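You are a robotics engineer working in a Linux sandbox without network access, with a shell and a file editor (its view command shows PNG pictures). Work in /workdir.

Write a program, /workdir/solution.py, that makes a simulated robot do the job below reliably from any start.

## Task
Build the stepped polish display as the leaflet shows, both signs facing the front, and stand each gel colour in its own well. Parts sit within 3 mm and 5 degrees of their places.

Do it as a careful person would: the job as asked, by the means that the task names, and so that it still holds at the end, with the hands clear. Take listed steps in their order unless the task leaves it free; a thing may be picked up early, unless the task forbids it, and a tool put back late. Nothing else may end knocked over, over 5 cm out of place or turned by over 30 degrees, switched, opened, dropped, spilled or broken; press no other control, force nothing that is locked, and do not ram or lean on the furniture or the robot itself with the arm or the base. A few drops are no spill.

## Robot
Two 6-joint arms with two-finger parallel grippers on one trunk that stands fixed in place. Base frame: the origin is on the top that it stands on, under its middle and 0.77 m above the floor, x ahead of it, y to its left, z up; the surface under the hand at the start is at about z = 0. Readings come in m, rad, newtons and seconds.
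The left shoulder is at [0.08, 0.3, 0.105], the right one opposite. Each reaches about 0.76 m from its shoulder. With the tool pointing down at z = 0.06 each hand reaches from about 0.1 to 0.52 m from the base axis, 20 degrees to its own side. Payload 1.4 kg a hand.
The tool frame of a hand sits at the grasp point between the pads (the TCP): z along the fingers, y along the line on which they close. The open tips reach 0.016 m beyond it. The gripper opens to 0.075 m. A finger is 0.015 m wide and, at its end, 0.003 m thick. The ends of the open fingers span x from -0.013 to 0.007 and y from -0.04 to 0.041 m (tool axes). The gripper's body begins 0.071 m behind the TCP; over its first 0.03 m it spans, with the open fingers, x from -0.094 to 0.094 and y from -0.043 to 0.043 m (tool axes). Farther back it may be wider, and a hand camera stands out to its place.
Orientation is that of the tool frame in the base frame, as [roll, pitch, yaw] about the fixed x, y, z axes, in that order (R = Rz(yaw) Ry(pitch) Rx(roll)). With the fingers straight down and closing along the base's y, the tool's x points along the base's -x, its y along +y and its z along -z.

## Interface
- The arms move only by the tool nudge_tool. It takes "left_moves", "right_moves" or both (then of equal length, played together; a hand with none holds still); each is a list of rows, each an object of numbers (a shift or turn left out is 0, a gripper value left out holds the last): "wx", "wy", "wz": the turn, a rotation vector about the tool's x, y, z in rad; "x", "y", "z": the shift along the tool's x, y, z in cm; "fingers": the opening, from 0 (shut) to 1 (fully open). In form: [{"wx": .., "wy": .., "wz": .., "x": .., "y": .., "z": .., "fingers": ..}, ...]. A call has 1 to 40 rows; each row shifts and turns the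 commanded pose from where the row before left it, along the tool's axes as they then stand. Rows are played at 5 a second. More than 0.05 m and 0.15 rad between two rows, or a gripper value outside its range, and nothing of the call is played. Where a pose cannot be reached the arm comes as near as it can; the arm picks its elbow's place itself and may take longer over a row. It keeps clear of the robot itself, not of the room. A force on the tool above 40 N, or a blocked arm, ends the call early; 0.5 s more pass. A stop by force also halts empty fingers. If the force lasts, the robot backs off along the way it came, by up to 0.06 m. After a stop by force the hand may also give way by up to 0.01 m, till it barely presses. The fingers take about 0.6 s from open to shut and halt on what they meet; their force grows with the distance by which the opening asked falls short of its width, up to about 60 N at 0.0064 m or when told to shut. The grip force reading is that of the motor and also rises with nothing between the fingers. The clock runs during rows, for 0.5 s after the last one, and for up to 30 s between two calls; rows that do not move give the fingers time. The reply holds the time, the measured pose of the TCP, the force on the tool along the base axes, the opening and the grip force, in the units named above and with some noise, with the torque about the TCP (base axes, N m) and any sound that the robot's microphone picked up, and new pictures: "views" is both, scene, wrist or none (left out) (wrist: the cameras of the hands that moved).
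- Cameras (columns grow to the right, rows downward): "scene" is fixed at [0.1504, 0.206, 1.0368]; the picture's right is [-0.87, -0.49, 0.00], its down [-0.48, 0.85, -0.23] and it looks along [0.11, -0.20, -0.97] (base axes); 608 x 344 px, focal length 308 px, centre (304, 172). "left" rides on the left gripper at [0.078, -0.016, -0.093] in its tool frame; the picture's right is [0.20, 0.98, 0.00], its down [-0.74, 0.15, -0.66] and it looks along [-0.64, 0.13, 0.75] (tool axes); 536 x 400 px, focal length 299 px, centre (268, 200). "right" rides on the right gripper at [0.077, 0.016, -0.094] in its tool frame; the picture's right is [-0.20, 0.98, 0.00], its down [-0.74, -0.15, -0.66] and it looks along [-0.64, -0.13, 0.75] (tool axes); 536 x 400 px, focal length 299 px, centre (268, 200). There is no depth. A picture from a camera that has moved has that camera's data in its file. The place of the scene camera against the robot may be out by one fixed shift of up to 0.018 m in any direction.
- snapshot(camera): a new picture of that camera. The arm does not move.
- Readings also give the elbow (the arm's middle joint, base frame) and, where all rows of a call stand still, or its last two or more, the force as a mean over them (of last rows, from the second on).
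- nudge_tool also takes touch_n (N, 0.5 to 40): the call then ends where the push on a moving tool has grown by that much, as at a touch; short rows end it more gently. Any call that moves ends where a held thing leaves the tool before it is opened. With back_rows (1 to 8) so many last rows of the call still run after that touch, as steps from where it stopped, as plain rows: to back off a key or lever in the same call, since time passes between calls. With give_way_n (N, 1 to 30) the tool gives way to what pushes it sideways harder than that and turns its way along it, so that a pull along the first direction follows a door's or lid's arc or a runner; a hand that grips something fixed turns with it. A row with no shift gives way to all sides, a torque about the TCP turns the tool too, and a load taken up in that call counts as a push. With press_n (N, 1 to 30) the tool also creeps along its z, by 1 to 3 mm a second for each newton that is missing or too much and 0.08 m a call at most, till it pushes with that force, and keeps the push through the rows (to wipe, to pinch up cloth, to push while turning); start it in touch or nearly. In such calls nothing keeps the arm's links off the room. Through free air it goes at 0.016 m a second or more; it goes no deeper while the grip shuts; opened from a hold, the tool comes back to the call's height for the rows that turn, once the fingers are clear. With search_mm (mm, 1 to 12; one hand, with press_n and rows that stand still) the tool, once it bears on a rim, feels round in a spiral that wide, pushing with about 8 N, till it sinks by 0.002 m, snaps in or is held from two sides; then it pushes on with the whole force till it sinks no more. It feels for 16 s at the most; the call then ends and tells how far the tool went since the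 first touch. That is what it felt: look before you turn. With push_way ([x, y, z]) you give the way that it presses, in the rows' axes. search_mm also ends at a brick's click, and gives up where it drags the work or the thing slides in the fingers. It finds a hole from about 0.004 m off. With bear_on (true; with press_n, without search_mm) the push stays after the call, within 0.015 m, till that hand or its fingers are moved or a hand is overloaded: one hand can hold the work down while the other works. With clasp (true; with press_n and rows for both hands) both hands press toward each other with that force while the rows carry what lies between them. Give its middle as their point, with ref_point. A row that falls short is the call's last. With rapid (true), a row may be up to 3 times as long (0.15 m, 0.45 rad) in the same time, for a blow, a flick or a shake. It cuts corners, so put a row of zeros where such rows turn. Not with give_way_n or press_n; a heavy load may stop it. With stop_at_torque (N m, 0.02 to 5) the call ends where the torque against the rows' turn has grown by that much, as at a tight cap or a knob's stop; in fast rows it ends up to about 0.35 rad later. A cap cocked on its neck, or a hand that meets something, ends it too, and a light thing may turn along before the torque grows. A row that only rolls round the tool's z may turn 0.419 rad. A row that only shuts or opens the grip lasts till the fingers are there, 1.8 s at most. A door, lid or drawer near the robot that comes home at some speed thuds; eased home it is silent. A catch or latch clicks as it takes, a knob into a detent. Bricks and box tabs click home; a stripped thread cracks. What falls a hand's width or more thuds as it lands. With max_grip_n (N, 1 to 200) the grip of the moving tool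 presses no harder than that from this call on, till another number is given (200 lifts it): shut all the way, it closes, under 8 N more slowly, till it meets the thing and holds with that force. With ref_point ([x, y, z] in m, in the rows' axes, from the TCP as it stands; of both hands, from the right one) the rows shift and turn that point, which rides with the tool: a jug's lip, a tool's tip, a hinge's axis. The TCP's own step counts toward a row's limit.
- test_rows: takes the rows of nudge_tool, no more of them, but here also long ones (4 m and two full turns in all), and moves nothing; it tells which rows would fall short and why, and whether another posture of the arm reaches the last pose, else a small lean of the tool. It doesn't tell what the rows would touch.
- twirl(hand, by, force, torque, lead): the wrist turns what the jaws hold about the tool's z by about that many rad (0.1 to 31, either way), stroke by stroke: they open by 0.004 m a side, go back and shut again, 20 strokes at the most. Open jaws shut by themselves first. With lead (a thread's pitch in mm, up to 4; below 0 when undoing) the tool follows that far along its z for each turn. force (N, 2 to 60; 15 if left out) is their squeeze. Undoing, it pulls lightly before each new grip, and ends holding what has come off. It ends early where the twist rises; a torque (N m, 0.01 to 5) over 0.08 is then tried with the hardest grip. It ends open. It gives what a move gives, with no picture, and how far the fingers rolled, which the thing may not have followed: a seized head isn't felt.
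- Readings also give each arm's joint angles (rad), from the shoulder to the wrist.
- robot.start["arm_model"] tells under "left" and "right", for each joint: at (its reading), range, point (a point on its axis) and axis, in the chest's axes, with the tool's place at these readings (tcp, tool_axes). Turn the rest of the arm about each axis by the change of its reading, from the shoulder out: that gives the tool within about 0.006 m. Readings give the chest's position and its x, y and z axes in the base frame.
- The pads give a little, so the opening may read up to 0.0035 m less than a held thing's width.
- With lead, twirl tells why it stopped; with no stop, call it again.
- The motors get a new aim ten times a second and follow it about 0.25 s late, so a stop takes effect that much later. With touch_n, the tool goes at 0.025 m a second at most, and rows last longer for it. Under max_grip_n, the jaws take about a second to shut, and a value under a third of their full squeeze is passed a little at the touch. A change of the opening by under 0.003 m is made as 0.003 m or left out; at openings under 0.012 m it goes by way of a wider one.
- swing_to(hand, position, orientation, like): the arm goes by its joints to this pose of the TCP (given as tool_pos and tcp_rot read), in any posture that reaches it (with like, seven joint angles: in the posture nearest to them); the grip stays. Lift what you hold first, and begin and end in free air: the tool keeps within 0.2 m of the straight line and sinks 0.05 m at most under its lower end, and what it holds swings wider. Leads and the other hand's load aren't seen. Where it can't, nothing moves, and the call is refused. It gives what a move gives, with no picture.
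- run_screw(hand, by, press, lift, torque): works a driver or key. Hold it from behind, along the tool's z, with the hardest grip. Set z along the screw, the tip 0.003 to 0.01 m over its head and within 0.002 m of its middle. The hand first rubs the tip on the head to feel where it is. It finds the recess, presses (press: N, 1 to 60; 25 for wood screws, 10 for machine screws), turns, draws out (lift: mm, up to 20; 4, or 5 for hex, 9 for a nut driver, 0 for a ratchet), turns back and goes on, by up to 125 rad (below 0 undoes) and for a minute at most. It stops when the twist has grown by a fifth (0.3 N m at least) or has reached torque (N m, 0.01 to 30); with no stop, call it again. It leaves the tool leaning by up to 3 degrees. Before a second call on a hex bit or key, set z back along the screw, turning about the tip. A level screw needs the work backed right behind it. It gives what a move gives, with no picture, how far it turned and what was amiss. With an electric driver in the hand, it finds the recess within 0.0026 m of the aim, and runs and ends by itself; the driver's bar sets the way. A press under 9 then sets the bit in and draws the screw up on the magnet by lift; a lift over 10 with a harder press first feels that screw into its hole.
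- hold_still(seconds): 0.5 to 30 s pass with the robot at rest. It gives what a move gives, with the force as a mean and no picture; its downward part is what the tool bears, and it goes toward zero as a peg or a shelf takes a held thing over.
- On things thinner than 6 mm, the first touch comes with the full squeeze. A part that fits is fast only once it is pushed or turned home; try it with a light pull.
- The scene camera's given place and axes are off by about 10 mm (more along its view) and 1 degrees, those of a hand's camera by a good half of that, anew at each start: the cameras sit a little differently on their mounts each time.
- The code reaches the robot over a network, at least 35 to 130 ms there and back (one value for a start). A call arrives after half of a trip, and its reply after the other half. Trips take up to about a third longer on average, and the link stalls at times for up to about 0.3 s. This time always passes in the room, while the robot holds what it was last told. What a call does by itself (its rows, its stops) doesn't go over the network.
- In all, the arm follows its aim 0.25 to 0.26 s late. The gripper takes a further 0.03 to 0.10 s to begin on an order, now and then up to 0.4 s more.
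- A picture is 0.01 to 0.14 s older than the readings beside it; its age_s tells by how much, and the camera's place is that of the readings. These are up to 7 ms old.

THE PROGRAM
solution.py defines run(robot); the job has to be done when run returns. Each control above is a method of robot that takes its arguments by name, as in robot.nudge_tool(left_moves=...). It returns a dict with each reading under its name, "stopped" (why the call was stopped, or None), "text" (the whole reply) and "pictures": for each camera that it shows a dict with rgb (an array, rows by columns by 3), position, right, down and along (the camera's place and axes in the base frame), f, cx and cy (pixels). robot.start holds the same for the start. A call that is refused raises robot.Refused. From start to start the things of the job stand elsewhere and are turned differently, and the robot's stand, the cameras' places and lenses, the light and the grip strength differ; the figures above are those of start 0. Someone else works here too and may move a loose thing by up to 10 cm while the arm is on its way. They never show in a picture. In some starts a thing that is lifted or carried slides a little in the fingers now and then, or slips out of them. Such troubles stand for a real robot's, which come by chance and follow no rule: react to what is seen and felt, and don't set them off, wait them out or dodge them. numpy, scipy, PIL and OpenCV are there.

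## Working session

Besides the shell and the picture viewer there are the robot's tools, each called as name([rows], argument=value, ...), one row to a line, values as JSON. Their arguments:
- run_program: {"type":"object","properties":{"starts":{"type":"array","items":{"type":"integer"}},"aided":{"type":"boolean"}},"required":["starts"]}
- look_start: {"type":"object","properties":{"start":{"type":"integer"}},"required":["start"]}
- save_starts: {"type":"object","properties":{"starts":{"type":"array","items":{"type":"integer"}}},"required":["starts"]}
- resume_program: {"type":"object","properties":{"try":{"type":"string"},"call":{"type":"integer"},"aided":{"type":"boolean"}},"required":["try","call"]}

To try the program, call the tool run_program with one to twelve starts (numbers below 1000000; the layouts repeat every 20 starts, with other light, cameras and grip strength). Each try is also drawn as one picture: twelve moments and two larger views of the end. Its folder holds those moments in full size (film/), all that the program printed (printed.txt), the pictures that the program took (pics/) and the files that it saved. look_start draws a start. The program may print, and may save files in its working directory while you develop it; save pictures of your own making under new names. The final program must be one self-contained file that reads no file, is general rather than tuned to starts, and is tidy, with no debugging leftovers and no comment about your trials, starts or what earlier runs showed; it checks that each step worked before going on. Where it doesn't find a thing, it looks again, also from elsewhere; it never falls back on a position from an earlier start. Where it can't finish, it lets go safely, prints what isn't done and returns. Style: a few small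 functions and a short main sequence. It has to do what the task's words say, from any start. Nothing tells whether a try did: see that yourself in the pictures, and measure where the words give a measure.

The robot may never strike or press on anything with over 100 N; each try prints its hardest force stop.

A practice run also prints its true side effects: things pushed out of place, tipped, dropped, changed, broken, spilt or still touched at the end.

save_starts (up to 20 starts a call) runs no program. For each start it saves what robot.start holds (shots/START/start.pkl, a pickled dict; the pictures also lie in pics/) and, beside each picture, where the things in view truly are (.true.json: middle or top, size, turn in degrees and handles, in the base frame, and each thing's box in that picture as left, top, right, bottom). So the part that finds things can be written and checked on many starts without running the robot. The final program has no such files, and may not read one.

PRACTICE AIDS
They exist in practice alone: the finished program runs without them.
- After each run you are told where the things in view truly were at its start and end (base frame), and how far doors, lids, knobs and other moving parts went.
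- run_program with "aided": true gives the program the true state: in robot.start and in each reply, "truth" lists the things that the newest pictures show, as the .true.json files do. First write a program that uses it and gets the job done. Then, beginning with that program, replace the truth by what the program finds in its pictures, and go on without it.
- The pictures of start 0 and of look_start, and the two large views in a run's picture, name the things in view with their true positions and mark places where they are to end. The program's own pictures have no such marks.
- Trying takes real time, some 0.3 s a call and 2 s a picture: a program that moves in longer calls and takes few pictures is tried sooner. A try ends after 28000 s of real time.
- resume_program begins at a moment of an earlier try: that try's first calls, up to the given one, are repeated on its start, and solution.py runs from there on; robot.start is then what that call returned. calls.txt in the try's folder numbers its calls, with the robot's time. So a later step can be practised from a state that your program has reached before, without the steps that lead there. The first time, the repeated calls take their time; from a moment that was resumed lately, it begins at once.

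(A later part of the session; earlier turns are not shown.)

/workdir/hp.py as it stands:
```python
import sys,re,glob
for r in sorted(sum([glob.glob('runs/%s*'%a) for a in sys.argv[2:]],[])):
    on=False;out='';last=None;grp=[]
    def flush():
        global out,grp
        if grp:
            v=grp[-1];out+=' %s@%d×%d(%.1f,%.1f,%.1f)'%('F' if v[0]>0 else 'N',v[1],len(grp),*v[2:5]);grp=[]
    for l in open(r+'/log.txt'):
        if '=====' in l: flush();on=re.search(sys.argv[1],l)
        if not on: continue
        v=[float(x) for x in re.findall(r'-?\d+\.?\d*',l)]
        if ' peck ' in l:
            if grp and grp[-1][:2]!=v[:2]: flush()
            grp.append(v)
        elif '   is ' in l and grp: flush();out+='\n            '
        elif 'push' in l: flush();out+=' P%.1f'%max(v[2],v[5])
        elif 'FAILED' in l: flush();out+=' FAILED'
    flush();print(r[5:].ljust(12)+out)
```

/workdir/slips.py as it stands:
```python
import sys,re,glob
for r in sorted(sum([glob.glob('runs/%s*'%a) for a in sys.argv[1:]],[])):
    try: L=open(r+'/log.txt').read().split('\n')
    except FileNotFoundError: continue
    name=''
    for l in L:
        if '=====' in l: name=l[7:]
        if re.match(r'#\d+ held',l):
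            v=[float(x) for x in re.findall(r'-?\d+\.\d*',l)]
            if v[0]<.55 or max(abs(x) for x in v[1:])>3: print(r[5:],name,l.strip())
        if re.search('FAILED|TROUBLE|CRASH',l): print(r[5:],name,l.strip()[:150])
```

```bash
cd /workdir; python3 slips.py 049 | grep -v "header sign #"; python3 hp.py header 049; grep -h "sound" runs/049*/log.txt
```

```text
049_start41 left side panel FAILED complete it did not go in
049_start41 left side panel FAILED complete it did not go in
049_start41 left side panel FAILED complete it did not go in
049_start41 left side panel FAILED complete it did not go in
049_start41 left side panel FAILED complete it did not go in
049_start41 left side panel FAILED complete it did not go in
049_start41 left side panel FAILED complete it did not go in
049_start42 left side panel FAILED complete no free way for the right hand
049_start42 right side panel FAILED complete no grasp fits
049_start42 right side panel FAILED complete no grasp fits
049_start42 right side panel FAILED complete no grasp fits
049_start42 right side panel FAILED complete no grasp fits
049_start42 right side panel FAILED complete no grasp fits
049_start42 right side panel FAILED complete no grasp fits
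049_start42 right side panel FAILED complete no grasp fits
049_start44 left side panel FAILED complete the left side panel does not sit in its place
049_start44 price sign #85 held 0.43 49 [-0.68 -0.01  0.    0.06 -0.   -0.04]
049_start46 left side panel FAILED complete the left side panel does not sit in its place
049_start46 left side panel TROUBLE right row 2 (row 2: the arm would meet the other arm; short by 0.003 m and 0.0 rad) (240.7 141.6 67.8 y-177.3 t152.7) (245.7 162.2 64.5 y179.9
049_start46 left side panel FAILED complete the right arm did not get there: row 2 (row 2: the arm would meet the other arm; short by 0.003 m and 0.0 rad)
049_start46 left side panel TROUBLE right row 1 (row 1: the arm would meet the other arm; short by 0.004 m and 0.017 rad) (243.1 143.5 64.3 y-178.1 t152.3) (241.0 170.9 74.0 y179
049_start46 left side panel FAILED complete the right arm did not get there: row 1 (row 1: the arm would meet the other arm; short by 0.004 m and 0.017 rad)
049_start46 left side panel TROUBLE right row 2 (row 2: the arm would meet the other arm; short by 0.004 m and 0.017 rad) (242.0 143.9 77.2 y-177.9 t152.0) (241.5 150.0 73.6 y-17
049_start46 left side panel FAILED complete the right arm did not get there: row 2 (row 2: the arm would meet the other arm; short by 0.004 m and 0.017 rad)
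049_start46 left side panel FAILED complete its place is out of reach
049_start46 left side panel TROUBLE right row 23 (row 23: the arm would meet the other arm; short by 0.004 m and 0.0 rad) (246.6 143.6 81.9 y-177.9 t151.6) (243.1 148.8 78.9 y-17
049_start46 left side panel FAILED complete the right arm did not get there: row 23 (row 23: the arm would meet the other arm; short by 0.004 m and 0.0 rad)
049_start46 left side panel FAILED complete its place is out of reach
049_start47 right side panel FAILED complete the right side panel does not sit in its place
049_start48 middle shelf FAILED complete it is not where it was
049_start48 back shelf FAILED complete no free way for the left hand
049_start40  F@30×1(-0.4,-2.8,-5.9) N@30×1(-0.6,-3.8,-4.1) F@20×3(-0.7,1.3,-3.3) N@20×1(0.1,1.7,-4.2) F@10×29(8.3,1.7,-2.8) N@10×1(7.2,1.8,-3.2) P1.4 P1.8
049_start41 
049_start42 
049_start43  F@30×1(-0.4,-3.2,-2.8) N@30×1(-1.6,-4.7,-3.0) F@20×4(-0.4,-1.2,-3.3) N@20×1(-0.1,-1.6,-3.2) F@10×7(-7.3,-3.0,-1.6) N@10×1(-7.8,-2.5,-1.5) P1.0
049_start44  F@30×1(0.5,-4.9,-6.2) N@30×1(0.5,-4.9,-6.1) F@20×3(0.7,-0.7,-5.1) N@20×1(-0.1,-0.3,-5.0) F@10×31(13.6,-0.1,-1.6) N@10×1(12.9,-0.4,-5.5) P2.2 P2.7 P3.6 P4.1
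049_start45  F@30×1(0.8,-3.4,-5.3) N@30×1(1.6,-3.9,-4.1) F@20×3(-0.2,0.1,-3.5) N@20×1(-0.1,0.7,-3.5) F@10×28(8.8,0.6,-1.8) N@10×1(7.7,0.5,-3.7) P1.0
049_start46 
049_start47  F@30×1(-0.9,-3.2,-4.7) N@30×1(-0.3,-5.2,-3.4) F@20×2(0.3,-0.5,-3.0) N@20×1(-0.4,-1.4,-3.6) F@10×4(-2.8,-1.7,-2.1) N@10×1(-1.7,-1.9,-4.3) P1.4 P2.1 P2.7 P3.2
049_start48  F@30×1(-0.1,-4.9,-5.0) N@30×1(-0.4,-4.6,-3.6) F@20×4(1.6,0.9,-2.0) N@20×1(-0.7,2.0,-3.7) F@10×45(-1.4,0.6,-1.5) N@10×1(-1.3,1.4,-3.2) P0.8
049_start49  F@30×1(-0.9,-3.5,-4.1) N@30×1(-1.4,-4.0,-5.6) F@20×3(0.2,0.5,-2.9) N@20×1(-0.3,0.7,-4.7) F@10×4(-3.2,-0.8,-1.7) N@10×1(-3.0,-0.1,-5.5) P1.6 P2.0 P2.8 P3.2
   sound [ 1.26 -0.29 -1.05] [-1.1  1.5  3.5]
   sound [ 2.45 -1.07 -1.89] [-0.9 -0.2  4.8]
   sound [ 1.34 -0.45 -1.87] [-0.2 -0.8  5.9]
   sound [ 1.36 -0.45 -1.28] [-0.2 -2.3  3.6]
   sound [ 1.61 -1.02 -1.17] [ 0.5 -0.5  3.6]
   sound [ 1.13 -0.55  0.05] [-0.5  0.4  4.4]
   sound [ 1.39 -0.   -1.39] [-0.1  0.5  5.1]
   sound [ 2.11  0.   -0.71] [-0.9 -0.3  5.5]
```

```bash
cd /workdir; ls; wc -l src/*.py; python3 slips.py 049 | head -80
```

```text
b1.py
build.sh
cal10.pkl
cal18.py
col.pkl
dbg.py
dev.py
e1.py
e10.py
e11.py
e12.py
e13.py
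e14.py
e15.py
e16.py
e2.py
e3.py
e4.py
e5.py
e6.py
e7.py
e8.py
e9.py
ed.py
empty.py
ex1.py
ex10.py
ex11.py
ex12.py
ex13.py
ex14.py
ex15.py
ex16.py
ex17.py
ex18.py
ex19.py
ex2.py
ex20.py
ex3.py
ex4.py
ex5.py
ex6.py
ex7.py
ex8.py
ex9.py
exlib.py
f1.py
f1.txt
f2.py
f2.txt
fal.pkl
fal.py
fal2.py
fal3.py
fal4.py
fit0.py
h1.py
h2.py
h3.py
h4.py
h5.py
hp.py
hs.py
kin.py
lg.sh
m1.py
m2.py
m3.py
m4.py
meas.py
mo.py
mont.py
obs.py
p1.py
p2.py
pics
pk.py
pl.py
q1.py
q2.py
runs
s1.py
s2.py
s3.py
s4.py
s5.py
s6.py
shots
sight.pkl
slips.py
solution.py
src
src_v1
src_v2
src_v3
src_v4
src_v5
src_v6
src_v7
st.py
start0
t1.py
t10.py
t11.py
t12.py
t13.py
t2.py
t3.py
t4.py
t5.py
t6.py
t7.py
t7b.py
t8.py
t9.py
v
views.py
w1.py
w2.py
w3.py
w4.py
w5.py
w6.py
w7.py
xs.pkl
z1.py
z2.py
   96 src/a_geom.py
  175 src/b_shapes.py
  285 src/c_vision.py
  211 src/d_arm.py
   61 src/e_calib.py
  123 src/f_way.py
  191 src/g_find.py
  297 src/h_hand.py
  108 src/i_base.py
  169 src/j_job.py
 1716 total
049_start40 header sign #53 held 0.91 101 [ 0.24 -0.08  3.37 -0.27  0.15  0.11]
049_start41 left side panel FAILED complete it did not go in
049_start41 left side panel FAILED complete it did not go in
049_start41 left side panel FAILED complete it did not go in
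049_start41 left side panel FAILED complete it did not go in
049_start41 left side panel FAILED complete it did not go in
049_start41 left side panel FAILED complete it did not go in
049_start41 left side panel FAILED complete it did not go in
049_start42 left side panel FAILED complete no free way for the right hand
049_start42 right side panel FAILED complete no grasp fits
049_start42 right side panel FAILED complete no grasp fits
049_start42 right side panel FAILED complete no grasp fits
049_start42 right side panel FAILED complete no grasp fits
049_start42 right side panel FAILED complete no grasp fits
049_start42 right side panel FAILED complete no grasp fits
049_start42 right side panel FAILED complete no grasp fits
049_start43 header sign #73 held 0.85 137 [-0.    0.13  4.63  0.12  0.12 -0.05]
049_start44 left side panel FAILED complete the left side panel does not sit in its place
049_start44 header sign #71 held 0.89 123 [-0.   -0.01  3.32  0.01  0.11  0.05]
049_start44 price sign #85 held 0.43 49 [-0.68 -0.01  0.    0.06 -0.   -0.04]
049_start45 header sign #57 held 0.86 130 [-0.06  0.09  4.35 -0.    0.12  0.05]
049_start46 left side panel FAILED complete the left side panel does not sit in its place
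049_start46 left side panel TROUBLE right row 2 (row 2: the arm would meet the other arm; short by 0.003 m and 0.0 rad) (240.7 141.6 67.8 y-177.3 t152.7) (245.7 162.2 64.5 y179.9
049_start46 left side panel FAILED complete the right arm did not get there: row 2 (row 2: the arm would meet the other arm; short by 0.003 m and 0.0 rad)
049_start46 left side panel TROUBLE right row 1 (row 1: the arm would meet the other arm; short by 0.004 m and 0.017 rad) (243.1 143.5 64.3 y-178.1 t152.3) (241.0 170.9 74.0 y179
049_start46 left side panel FAILED complete the right arm did not get there: row 1 (row 1: the arm would meet the other arm; short by 0.004 m and 0.017 rad)
049_start46 left side panel TROUBLE right row 2 (row 2: the arm would meet the other arm; short by 0.004 m and 0.017 rad) (242.0 143.9 77.2 y-177.9 t152.0) (241.5 150.0 73.6 y-17
049_start46 left side panel FAILED complete the right arm did not get there: row 2 (row 2: the arm would meet the other arm; short by 0.004 m and 0.017 rad)
049_start46 left side panel FAILED complete its place is out of reach
049_start46 left side panel TROUBLE right row 23 (row 23: the arm would meet the other arm; short by 0.004 m and 0.0 rad) (246.6 143.6 81.9 y-177.9 t151.6) (243.1 148.8 78.9 y-17
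049_start46 left side panel FAILED complete the right arm did not get there: row 23 (row 23: the arm would meet the other arm; short by 0.004 m and 0.0 rad)
049_start46 left side panel FAILED complete its place is out of reach
049_start47 right side panel FAILED complete the right side panel does not sit in its place
049_start47 header sign #76 held 0.84 120 [-0.24  0.17  3.41 -0.01  0.03  0.13]
049_start48 middle shelf FAILED complete it is not where it was
049_start48 back shelf FAILED complete no free way for the left hand
049_start49 header sign #53 held 0.87 136 [ 0.04  0.12  4.39  0.03 -0.06 -0.  ]
```

```bash
cd /workdir; cat src/a_geom.py src/b_*.py src/c_*.py
```

```text
"""Builds the stepped polish display and fills it with the twelve gel colours.

Lengths are in mm and poses are 4 x 4 matrices. Every part is known by its edges,
which are fitted to the pictures of the hand cameras: one hand works while the
other watches, and each part is lined up with its place before it is lowered.
"""
import contextlib
import dataclasses
import functools
import itertools

import cv2
import numpy as np
from numpy.linalg import inv, norm
from scipy.optimize import least_squares, linear_sum_assignment
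from scipy.spatial import ConvexHull
from scipy.spatial.transform import Rotation

DEG = np.pi / 180


class Failed(Exception):
    """A step did not work out."""


class Missing(Exception):
    """A part is nowhere to be found."""


# ---------------------------------------------------------------- geometry

def rot(vector):
    return cv2.Rodrigues(np.asarray(vector, float))[0]


def pose(position, rotation=np.eye(3)):
    T = np.eye(4)
    T[:3, :3], T[:3, 3] = rotation, position
    return T


def at(x=0, y=0, z=0, yaw=0):
    return pose([x, y, z], rot([0, 0, yaw * DEG]))


def up(height):
    return pose([0, 0, height])


def tool(x, y, z, yaw=0, lean=0):
    """A hand whose camera faces along yaw, its fingers leaning that way from straight down."""
    return at(x, y, z, yaw) @ pose([0, 0, 0], rot([0, -lean * DEG, 0]) @ np.diag([-1., 1, -1]))


def apply(T, points):
    return np.asarray(points) @ T[:3, :3].T + T[:3, 3]


def moved(T, twist):
    return T @ pose(twist[:3], rot(twist[3:]))


def offset(A, B):
    """The twist that moves A to B, in A's axes."""
    D = inv(A) @ B
    return np.r_[D[:3, 3], Rotation.from_matrix(D[:3, :3]).as_rotvec()]


def heading(T):
    return np.arctan2(T[1, 0], T[0, 0]) / DEG


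def tilt(T):
    return np.arccos(np.clip(T[2, 2], -1, 1)) / DEG


def wrap(angle):
    return (angle + 180) % 360 - 180


def level(T):
    return at(*T[:3, 3], heading(T))


def grid(*axes):
    return np.stack(np.meshgrid(*axes, indexing="ij"), -1).reshape(-1, len(axes)).astype(float)


def span(reach, step):
    return np.arange(-(reach // step), reach // step + 1) * step


def spread(shift, turn):
    """Standard deviations of a pose, from mm and degrees."""
    return np.r_[np.broadcast_to(shift, 3), np.broadcast_to(turn, 3) * DEG]


# ---------------------------------------------------------------- the parts' shapes

def loop(corners, hole=False):
    """Edges (start, end, dark) round the corners; a hole, anticlockwise, is dark inside."""
    return [(a, b, hole) for a, b in zip(corners, np.roll(corners, -1, 0))]


def rectangle(x, y, width, depth, z):
    return np.array([(x + i * width / 2, y + j * depth / 2, z)
                     for i, j in ((-1, -1), (1, -1), (1, 1), (-1, 1))])


def circle(x, radius, z, count=32):
    angles = np.arange(count) * 2 * np.pi / count
    return np.c_[x + radius * np.cos(angles), radius * np.sin(angles), np.full(count, z)]


def prism(a, b):
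    return loop(a) + loop(b) + [(p, q, False) for p, q in zip(a, b)]


def sample(edges, step):
    """Rows of point, direction and dark flag along the edges."""
    rows = [np.zeros((0, 7))]
    for a, b, dark in edges:
        a, b = np.array(a, float), np.array(b, float)
        length = norm(b - a)
        count = max(1, round(length / step))
        points = a + np.outer((np.arange(count) + .5) / count, b - a)
        rows.append(np.c_[points, np.tile(np.r_[(b - a) / length, dark], (count, 1))])
    return np.vstack(rows)


class Shape:
    """Edges to look for, convex solids that hide and collide, and spots that pass a test of colour."""

    def __init__(self, edges, solids, step=3., looks=(), sunk=-np.inf):
        self.edges, self.looks = sample(edges, step), dict(looks)
        self.sunk = sunk  # below this height the edges are inside a rack
        self.corners = np.vstack(solids)
        struts = [(a, b, False) for solid in solids if len(solid) < 12 for a, b in itertools.combinations(solid, 2)]
        cloud = np.vstack([self.corners, sample(struts, 7)[:, :3]])
        self.cloud = cloud[np.unique(cloud // 5, axis=0, return_index=True)[1].tolist() + list(range(len(self.corners)))]
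        self.solids = [np.unique(ConvexHull(s).equations.round(5), axis=0) for s in solids]

    def outline(self, eye):
        return self.edges

    def hides(self, points, eye, margin):
        hidden = np.zeros(len(points), bool)
        for planes in self.solids:
            here = points @ planes[:, :3].T + planes[:, 3] - margin
            there = planes[:, :3] @ eye + planes[:, 3] - margin
            cut = here / np.where(here == there, 1e-9, here - there)
            enter = np.where(here > 0, np.where(there > 0, 2, cut), 0).max(1)
            leave = np.where((here <= 0) & (there > 0), cut, 1).min(1)
            hidden |= enter < leave
        return hidden

    def distance(self, points, far=20):
        points = points[((points > self.corners.min(0) - far) & (points < self.corners.max(0) + far)).all(1)]
        return min((points @ p[:, :3].T + p[:, 3]).max(1).min(initial=far) for p in self.solids)


class Turned(Shape):
    """A shape of round sections, each a list of (radius, height); its outline depends on the eye."""

    def __init__(self, sections, rims):
        self.sections = sections
        super().__init__([edge for rim in rims for edge in loop(circle(0, *rim))],
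                         [np.vstack([circle(0, *ring, 24) for ring in section]) for section in sections])

    def outline(self, eye):
        flanks = []
        for section, side in itertools.product(self.sections, (-1, 1)):
            angle = np.arctan2(eye[1], eye[0]) + side * np.arccos(min(section[0][0] / norm(eye[:2]), 1))
            flanks.append([(r * np.cos(angle), r * np.sin(angle), z) for r, z in section[:2]] + [False])
        return np.vstack([self.edges, sample(flanks, 1.5)])


class Sign(Shape):
    """A card of 4 mm from one half of its outline. Its ends tell where it is only when it is seen from a face."""

    def __init__(self, half, looks):
        profile, (x, z) = half + [(-x, z) for x, z in half[::-1]], np.max(half, 0)
        sides = [edge for y in (-2, 2) for edge in loop([(x, y, z) for x, z in profile])]
        tips = [((x, -2, z), (x, 2, z), False) for x, z in profile if z == half[-1][1]]
        super().__init__([(a, b, dark) for a, b, dark in sides if a[2] == b[2]], [grid((-x, x), (-2, 2), (0, z))],
                         2.5, looks, RACK)
        self.ends, self.tips = sample([(a, b, dark) for a, b, dark in sides if a[2] != b[2]], 1), sample(tips, .7)

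    def outline(self, eye):
        return np.vstack([self.edges, self.ends if abs(eye[1]) > 35 else self.tips[self.tips[:, 0] * eye[0] > 0]])


def is_brown(r, g, b):
    return (r > 1.08 * g) & (r > 1.12 * b) & (g < 135)


def is_pink(r, g, b):
    return (r > .98 * g) & (b > .88 * g) & (r > 100)


def is_rosy(r, g, b):
    return is_pink(r, g, b) & (r * b > 1.09 * g * g)


def is_white(r, g, b):
    return (r < 1.3 * b) & (g > 90)


def is_black(r, g, b):
    return (g < 55) & (r < 1.5 * g + 6)


def is_plum(r, g, b):
    return (g < 55) & (r > 1.4 * g + 3)


def is_lettered(r, g, b):
    ground = cv2.morphologyEx(g, cv2.MORPH_OPEN, np.ones((9, 9)))
    return cv2.dilate(np.uint8((ground < 55) & (g > 1.4 * ground + 15)), np.ones((3, 3))) > 0


def board(width, depth, holes, looks):
    foot, top = rectangle(0, 0, width, depth, 0), rectangle(0, 0, width, depth, 16)
    rims = [edge for hole in holes for edge in loop(hole, True)]
    return Shape(prism(foot, top) + rims, [np.vstack([foot, top])], 3, looks)


def side_panel():
    profile, blocks = [(-80, 0)], [(58, 80, 0, 145), (58, 66.5, 0, 165), (71.5, 80, 0, 165)]
    for y, z in STEPS:
        profile += [(y - 23, z), (y - 8, z), (y - 8, z + 16), (y + 8, z + 16), (y + 8, z), (y + 23, z)]
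        blocks += [(y - 23, 80, 0, z), (y - 8, y + 8, 0, z + 16)]
    profile += [(58, 165), (66.5, 165), (66.5, 145), (71.5, 145), (71.5, 165), (80, 165), (80, 0)]
    faces = [np.array([(x, y, z) for y, z in profile]) for x in (-3, 3)]
    spots = [(0, y, z + h) for y, z in STEPS for h in (-4, 8)] + [(0, 69, z) for z in (30, 70, 110)]
    return Shape(prism(*faces), [grid((-3, 3), b[:2], b[2:]) for b in blocks], 2.5, {is_white: np.array(spots)}, RACK)


def finger(side):
    tip, back, heel = (5.5, -.4, 16), (-6, -.4, 16), (-48, 2, -30)
    flank = [(5.5, 2.9, 16), (5.7, 7.45, -10.5), (5.8, 23.7, -50)]
    edges = [(tip, back), (back, heel), (tip, (5.8, 3.3, -55)), flank[:2], flank[1:]]
    waist = [flank[1], (5.7, 1, -10.5), (-30, 1, -10.5), (-30, 6, -10.5)]
    solids = [[tip, back, flank[0], (-6, 2.9, 16)] + waist,
              waist + [flank[2], (5.8, 3, -50), heel, (-48, 14, -30), (-48, 3, -50), (-48, 24, -50)],
              [heel, (-48, 14, -30), *grid([-94], (3, 26), (-46, -62)), *grid([9], (3, 26), (-50, -62))]]
    mirror = np.array([1, side, 1])
    return Shape([(a * mirror, b * mirror, False) for a, b in edges], [s * mirror for s in solids], 1.5)


RACK = 13
STEPS = ((-57, 20), (-11, 45), (35, 70))  # middle and height of a side panel's steps
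WELLS = (-63, -21, 21, 63)
COLOURS = dict(white=(215, 210, 205), grey=(88, 88, 90), brown=(90, 46, 24), black=(32, 25, 20),
               green=(37, 95, 28), teal=(40, 165, 168), blue=(40, 52, 146), purple=(80, 27, 105),
               pink=(192, 108, 136), red=(180, 30, 33), orange=(184, 80, 14), yellow=(210, 188, 35))
BASE = board(240, 200, [rectangle(-95, 8, 7, 161, 16), rectangle(95, 8, 7, 161, 16), rectangle(0, -87, 81, 5, 16)],
             {is_brown: grid((-110, -60, 0, 60, 110), (-70, 0, 90), [16])})
SHELF = board(220, 42, [rectangle(x, 0, 7, 17, 16) for x in (-95, 95)] + [circle(x, 15.05, 16) for x in WELLS],
              {is_pink: grid((-104, -84, -42, 0, 42, 84, 104), (-14, 14), [16])})
HEADER = Sign([(91.5, 0), (91.5, 10), (98.5, 10), (98.5, 0), (110, 0), (110, 42), (107.7, 47.7), (102, 50)],
              {is_plum: grid((-100, -80, -60, 60, 80, 100), [0], (20, 40)), is_lettered: grid(span(40, 8), [0], [25])})
PRICE = Sign([(40, 0), (40, 36)],
             {is_black: grid((-36, 36), [0], (14, 22, 32)), is_lettered: grid(span(25, 5), [0], [23])})
PANEL = side_panel()
BOTTLE = Turned([[(14, 0), (14, 30), (12.5, 36), (9.5, 39)], [(9.55, 42), (8.6, 70.8), (7.6, 71.8)]],
                [(14, .6), (14.15, 23.55), (14.15, 25.3), (9.7, 39.3), (9.7, 42.7), (7.6, 71.8)])
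FINGERS = finger(-1), finger(1)
WRIST = Shape([], [grid((-94, 10), (-44, 44), (-84, -55)), grid((-94, -14), (-30, 30), (-195, -84))])
CAMERA = Shape([], [grid((-13, 13), (-13, 13), (-26, 0))])
SHOULDER = Shape([], [np.vstack([circle(0, *ring, 16) for ring in ((60, 0), (44, 130), (25, 165))])])

# ---------------------------------------------------------------- seeing

class Body:
    """A pose on a parent (or in the room), how unsure it is, and a shape if it has one."""

    def __init__(self, local, doubt=np.zeros(6), shape=None, parent=None):
        self.local, self.doubt, self.shape, self.parent = local, doubt, shape, parent
        self.support = self.seen = self.merit = 0
        self.home = self.colour = None  # its place on the parent once it is seated, and the colour of a gel
        self.original = None

    @property
    def pose(self):
        return self.parent.pose @ self.local if self.parent else self.local

    def chain(self):
        return [self] + (self.parent.chain() if self.parent else [])

    def attach(self, parent, doubt, home=None):
        self.local = inv(parent.pose) @ self.pose if parent else self.pose
        self.parent, self.doubt, self.home = parent, doubt, home

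    def double(self, parent, doubt=np.zeros(6)):
        """A stand-in at the same place that moves with this parent and can be fitted on its own."""
        body = Body(inv(parent.pose) @ self.pose, doubt, self.shape, parent)
        body.original = self
        return body


class Shot:
    """A picture, the camera that took it and the bodies that may block the view."""

    def __init__(self, picture, camera, blockers):
        self.rgb, self.camera, self.blockers = picture["rgb"], camera, blockers
        self.focal, self.centre = picture["f"], np.array([picture["cx"], picture["cy"]]) - .5
        self.size = np.array(self.rgb.shape[1::-1])
        self.image = cv2.GaussianBlur(self.rgb.astype(np.float32), (0, 0), .7)
        self.maps = {}

    def fix_to(self, parent):
        """Keep the camera and the hands where they are now against this body."""
        self.camera = self.camera.double(parent)
        self.blockers = [body if parent in body.chain() else body.double(parent) for body in self.blockers]
        return self

    def project(self, points):
        local = apply(inv(self.camera.pose), points)
        return local[..., :2] / np.maximum(local[..., 2:], 1) * self.focal + self.centre

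    def in_view(self, points, own=None, skip=None):
        pixels, eye = self.project(points), self.camera.pose[:3, 3]
        free = ((pixels > 4) & (pixels < self.size - 5)).all(1)
        for body in {*self.blockers, own} - {None, skip}:
            back = inv(body.pose)
            margin = -.15 if body is own else 1.2
            free[free] = ~body.shape.hides(apply(back, points[free]), apply(back, eye), margin)
        return free

    def edges(self, thing):
        rows = thing.shape.outline(apply(inv(thing.pose), self.camera.pose[:3, 3]))
        points = apply(thing.pose, rows[:, :3])
        return rows[self.in_view(points, thing, thing.original) & (points[:, 2] > thing.shape.sunk)]

    def trace(self, T, rows):
        """Where edge samples fall in the picture, and their normals there."""
        pixels = self.project(apply(T, rows[:, :3]))
        along = self.project(apply(T, rows[:, :3] + .1 * rows[:, 3:6])) - pixels
        return pixels, along[:, ::-1] * [-1, 1] / (norm(along, axis=1, keepdims=True) + 1e-9)

    def match(self, T, rows, window):
        """The likeliest real edge across each sample: pixel, normal, weight and bright side."""
        pixels, normals = self.trace(T, rows)
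        steps = span(window + 1.5, .5)
        profile = 0
        for aside in (-1.2, 0, 1.2):
            line = pixels + aside * normals[:, ::-1] * [-1, 1]
            spots = (line[:, None] + steps[:, None] * normals[:, None]).astype(np.float32)
            profile += cv2.remap(self.image, spots, None, cv2.INTER_CUBIC, None, cv2.BORDER_REPLICATE) / 3
        change, steps = profile[:, 2:] - profile[:, :-2], steps[2:-2]
        slope, rise = norm(change, axis=2), np.sign(change.sum(2))[:, 1:-1]
        before, peak, after = slope[:, :-2], slope[:, 1:-1], slope[:, 2:]
        strength = peak / np.sqrt(profile[:, 2:-2].mean(2).clip(0) / 100 + .15)
        strength *= (peak > before) & (peak >= after) & (rise * rows[:, 6:] >= 0)
        best = np.arange(len(rows)), (np.sqrt(strength) * np.exp(-(steps / window) ** 2)).argmax(1)
        shift = steps[best[1]] + (.25 * (before - after) / np.minimum(before - 2 * peak + after, -1e-6))[best]
        weight = np.clip((strength[best] - 3) / 10, 0, 1)
        return pixels + np.where(weight > 0, shift, 0)[:, None] * normals, normals, weight, rise[best]

    def edge_maps(self, slack):
        """For eight directions, how much of an edge there is within slack pixels."""
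        if slack not in self.maps:
            dx, dy = (cv2.Sobel(np.sqrt(self.image + 10), -1, i, 1 - i) / 8 for i in (1, 0))
            maps = []
            for angle in np.arange(8) * np.pi / 8:
                across = norm(dx * np.cos(angle) + dy * np.sin(angle), axis=2)
                along = norm(dy * np.cos(angle) - dx * np.sin(angle), axis=2)
                edge = np.clip((across - 1.5 * along) / .5, 0, 1).astype(np.float32)
                edge = cv2.dilate(edge, np.ones((2 * slack - 1,) * 2))
                maps.append(cv2.GaussianBlur(edge, (0, 0), .5 * slack + .3))
            self.maps[slack] = np.array(maps)
        return self.maps[slack]

    def clean_maps(self, slack):
        """The edge maps, marked down where the picture is busy with edges of all directions."""
        if -slack not in self.maps:
            maps = self.edge_maps(slack)
            self.maps[-slack] = maps - .7 * np.roll(maps, 4, 0)
        return self.maps[-slack]

    def index(self, points):
        pixels = np.rint(self.project(points)).astype(int).clip(0, self.size - 1)
        return pixels[..., 1], pixels[..., 0]

    def ways(self, T, rows):
        """Which of the eight edge maps each edge sample belongs to."""
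        normals = self.trace(T, rows)[1]
        return np.rint(np.arctan2(normals[:, 1], normals[:, 0]) * 8 / np.pi).astype(int) % 8

    def coloured(self, test):
        if test not in self.maps:
            self.maps[test] = test(*self.image.transpose(2, 0, 1))
        return self.maps[test]

    def clear_to(self, depth):
        """For every fourth pixel, whether no known body is in the way up to this depth."""
        rows, columns = np.arange(0, self.size[1], 4), np.arange(0, self.size[0], 4)
        rays = (grid(rows, columns)[:, ::-1] - self.centre) / self.focal
        return self.in_view(apply(self.camera.pose, depth * np.c_[rays, np.ones(len(rays))])).reshape(len(rows), -1)

    def free(self):
        """The pixels to search in: those that look past the hand."""
        return self.clear_to(170)

    def gather(self, maps, points, *layers):
        """For each set of points, the sum of the maps' values there and how many of them are in view."""
        v, u = self.index(points)
        shown = self.free[v // 4, u // 4]
        return np.array([(maps[(*layers, v, u)] * shown).sum(1), shown.sum(1)])

    def score(self, thing, shifts, slack):
        """The edge evidence for the thing at each of these shifts in the room."""
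        rows = self.edges(thing)
        rows = rows[::len(rows) // 150 + 1]
        v, u = self.index(apply(thing.pose, rows[:, :3]) + shifts[:, None])
        return self.edge_maps(slack)[self.ways(thing.pose, rows), v, u].sum(1)


def snap(shots, body, things, shifts, slack=1):
    """Shift the body, along its own axes, to where the things' edges agree best with the pictures."""
    total = -1e-3 * norm(shifts, axis=1)
    for shot, thing in itertools.product(shots, things):
        sense = (body in thing.chain()) - (body in shot.camera.chain())
        if sense:
            total += shot.score(thing, sense * shifts @ body.pose[:3, :3].T, slack)
    body.local = body.local @ pose(shifts[total.argmax()])


def edge_equations(shot, thing, rows, found, bodies):
    """The edge samples' misses in pixels, and their derivatives by each body's twist."""
    points, camera = apply(thing.pose, rows[:, :3]), shot.camera.pose
    local, (pixels, normals) = apply(inv(camera), points), found[:2]
    pull = np.c_[normals, -(normals * local[:, :2]).sum(1) / local[:, 2]] * shot.focal / local[:, 2:]
    pull = pull @ camera[:3, :3].T
    columns = []
    for body in bodies:
        sense = (body in thing.chain()) - (body in shot.camera.chain())
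        T = body.pose
        columns.append(sense * body.doubt * np.c_[pull @ T[:3, :3], np.cross(points - T[:3, 3], pull) @ T[:3, :3]])
    return ((pixels - shot.project(points)) * normals).sum(1), np.hstack(columns)


def unsure(shots, things):
    chains = [body for end in things + [shot.camera for shot in shots] for body in end.chain()]
    return [body for body in dict.fromkeys(chains) if body.doubt.any()]


def restore(saved):
    for body, local in saved.items():
        body.local = local


def fit(shots, things, windows=(4, 3, 2, 2)):
    """Move all unsure bodies until the things' edges lie on those in the pictures."""
    bodies = unsure(shots, things)
    starts, count = [body.local if body.home is None else body.home for body in bodies], 6 * len(bodies)
    twists = [offset(start, body.local) / np.where(body.doubt, body.doubt, 1) for start, body in zip(starts, bodies)]
    state = np.r_[np.ravel(twists), np.zeros(len(shots))]  # the last tell how far each picture's bright sides swell
    pairs = [(k, shot, thing, shot.edges(thing)) for k, shot in enumerate(shots) for thing in things]
    pairs = [pair for pair in pairs if len(pair[3])]
    hits = {thing: [] for thing in things}
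    for window in windows:
        matches = [shot.match(thing.pose, rows, window) for _, shot, thing, rows in pairs]
        for _ in range(3):
            normal, gradient = np.eye(len(state)), -state
            hits = {thing: [] for thing in things}
            for (k, shot, thing, rows), found in zip(pairs, matches):
                miss, jacobian = edge_equations(shot, thing, rows, found, bodies)
                swell = np.outer(-.15 * found[3], np.arange(len(shots)) == k)
                jacobian, miss = np.c_[jacobian, swell], miss - swell @ state[count:]
                weight = 2.5 / window * found[2] / (1 + (5 * miss / window) ** 2)
                normal = normal + jacobian.T * weight @ jacobian
                gradient = gradient + jacobian.T * weight @ miss
                hits[thing] += list((found[2] > .1) & (abs(miss) < .8))
            state = state + np.linalg.solve(normal, gradient)
            for k, (body, start) in enumerate(zip(bodies, starts)):
                body.local = moved(start, state[6 * k:6 * k + 6] * body.doubt)
    for thing, hit in hits.items():
        thing.seen, thing.support = len(hit), sum(hit) / max(len(hit), 20)


def support(things):
    """The share of these things' edges that the last fit found."""
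    return sum(thing.support * thing.seen for thing in things) / max(sum(thing.seen for thing in things), 100)


def likeness(shots, shape, places, turn, slack):
    """How much of the shape's colour and outline the pictures show, at each of these places."""
    score, likely = np.zeros(len(places)), np.ones(len(places), bool)
    for test, spots in shape.looks.items():
        points = apply(turn, spots) + places[likely, None]
        hits, shown = np.sum([shot.gather(shot.coloured(test), points) for shot in shots], 0)
        likely[likely] = hits > .5 * np.maximum(shown, .4 * len(spots) * len(shots) ** .5)
    tiles = places[:, :2] // 70 @ [1, 100]
    for tile in np.unique(tiles[likely]):
        kept, found = likely & (tiles == tile), []
        T = pose(places[kept].mean(0)) @ turn
        for shot in shots:
            eye = apply(inv(T), shot.camera.pose[:3, 3])
            rows = shape.outline(eye)
            rows = rows[::len(rows) // 200 + 1]
            rows = rows[~shape.hides(rows[:, :3], eye, -.15)]
            points = apply(turn, rows[:, :3]) + places[kept, None]
            found.append(shot.gather(shot.clean_maps(slack), points, shot.ways(T, rows)) / len(rows))
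        hits, shown = np.sum(found, 0)
        score[kept] = hits / (.7 * shown + .3 * len(shots) ** .5)
    return score


def search(shots, shape, places, yaws, doubt, slack, count, slopes=(0,)):
    """Bodies of this shape that the pictures may show among these places, the best first."""
    turns = np.array([at(yaw=yaw) @ pose([0, 0, 0], rot([0, slope * DEG, 0])) for yaw in yaws for slope in slopes])
    scores, found = np.array([likeness(shots, shape, places, turn, slack) for turn in turns if count]), []
    start = {body: body.local for body in unsure(shots, [])}
    while len(found) < count and scores.max(initial=0) > .15:
        i, j = np.unravel_index(scores.argmax(), scores.shape)
        found.append(Body(pose(places[j]) @ turns[i], doubt, shape))
        fit(shots, found[-1:], (3 * slack, 2 * slack, slack, 3, 2))
        restore(start)
        found[-1].merit = scores.max() ** .5 * found[-1].support
        alike = turns[:, :3, 0] @ turns[i, :3, 0] > np.cos(11.9 * DEG)
        scores[np.ix_(alike, norm(places - places[j], axis=1) < 14)] = 0
    return sorted(found, key=lambda thing: -thing.merit)


def best_fit(shots, things, mover, twists, shifts, bonus=0, slack=2):
    """Fit the things as they are, with a bonus, and from the best shift after each twist; keep what suits the first."""
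    thing, bodies = things[0], unsure(shots, things)
    start = {body: body.local for body in bodies}
    best = -1, 0, 0, start
    for twist in [None, *twists]:
        restore(start)
        if twist is not None:
            mover.local = moved(mover.local, twist)
            snap(shots, mover, [thing], shifts, slack)
        fit(shots, things, (10, 6, 4, 3, 2, 2) if np.any(twist) else (4, 3, 2, 2))
        score = thing.support + bonus * (twist is None)
        if score > best[0] + .02:
            best = score, thing.support, thing.seen, {body: body.local for body in bodies}
        if best[0] > (.92 if twist is not None else .97):
            break
    thing.support, thing.seen = best[1:3]
    restore(best[3])
    return thing.support


def hone(shots, thing, reach, sizes=(1, -1)):
    """Fit one thing that may be off by reach and turned by these multiples of its doubt; gives its support."""
    axes = [axis for axis in np.diag(thing.doubt)[3:] if norm(axis) > DEG]
    shifts = grid(*[span(d, max(1, reach / 8)) for d in np.minimum(reach, 3 * thing.doubt[:3])])
    twists = [np.zeros(6)] + [size * axis for size in sizes for axis in axes]
    if thing.shape is SHELF:  # its edges also fit nearly as well one well farther along
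        twists[1:1] = np.outer((42, -42), np.eye(6)[0])
    return best_fit(shots, [thing], thing, twists, shifts, slack=2 + (reach > 12))
```

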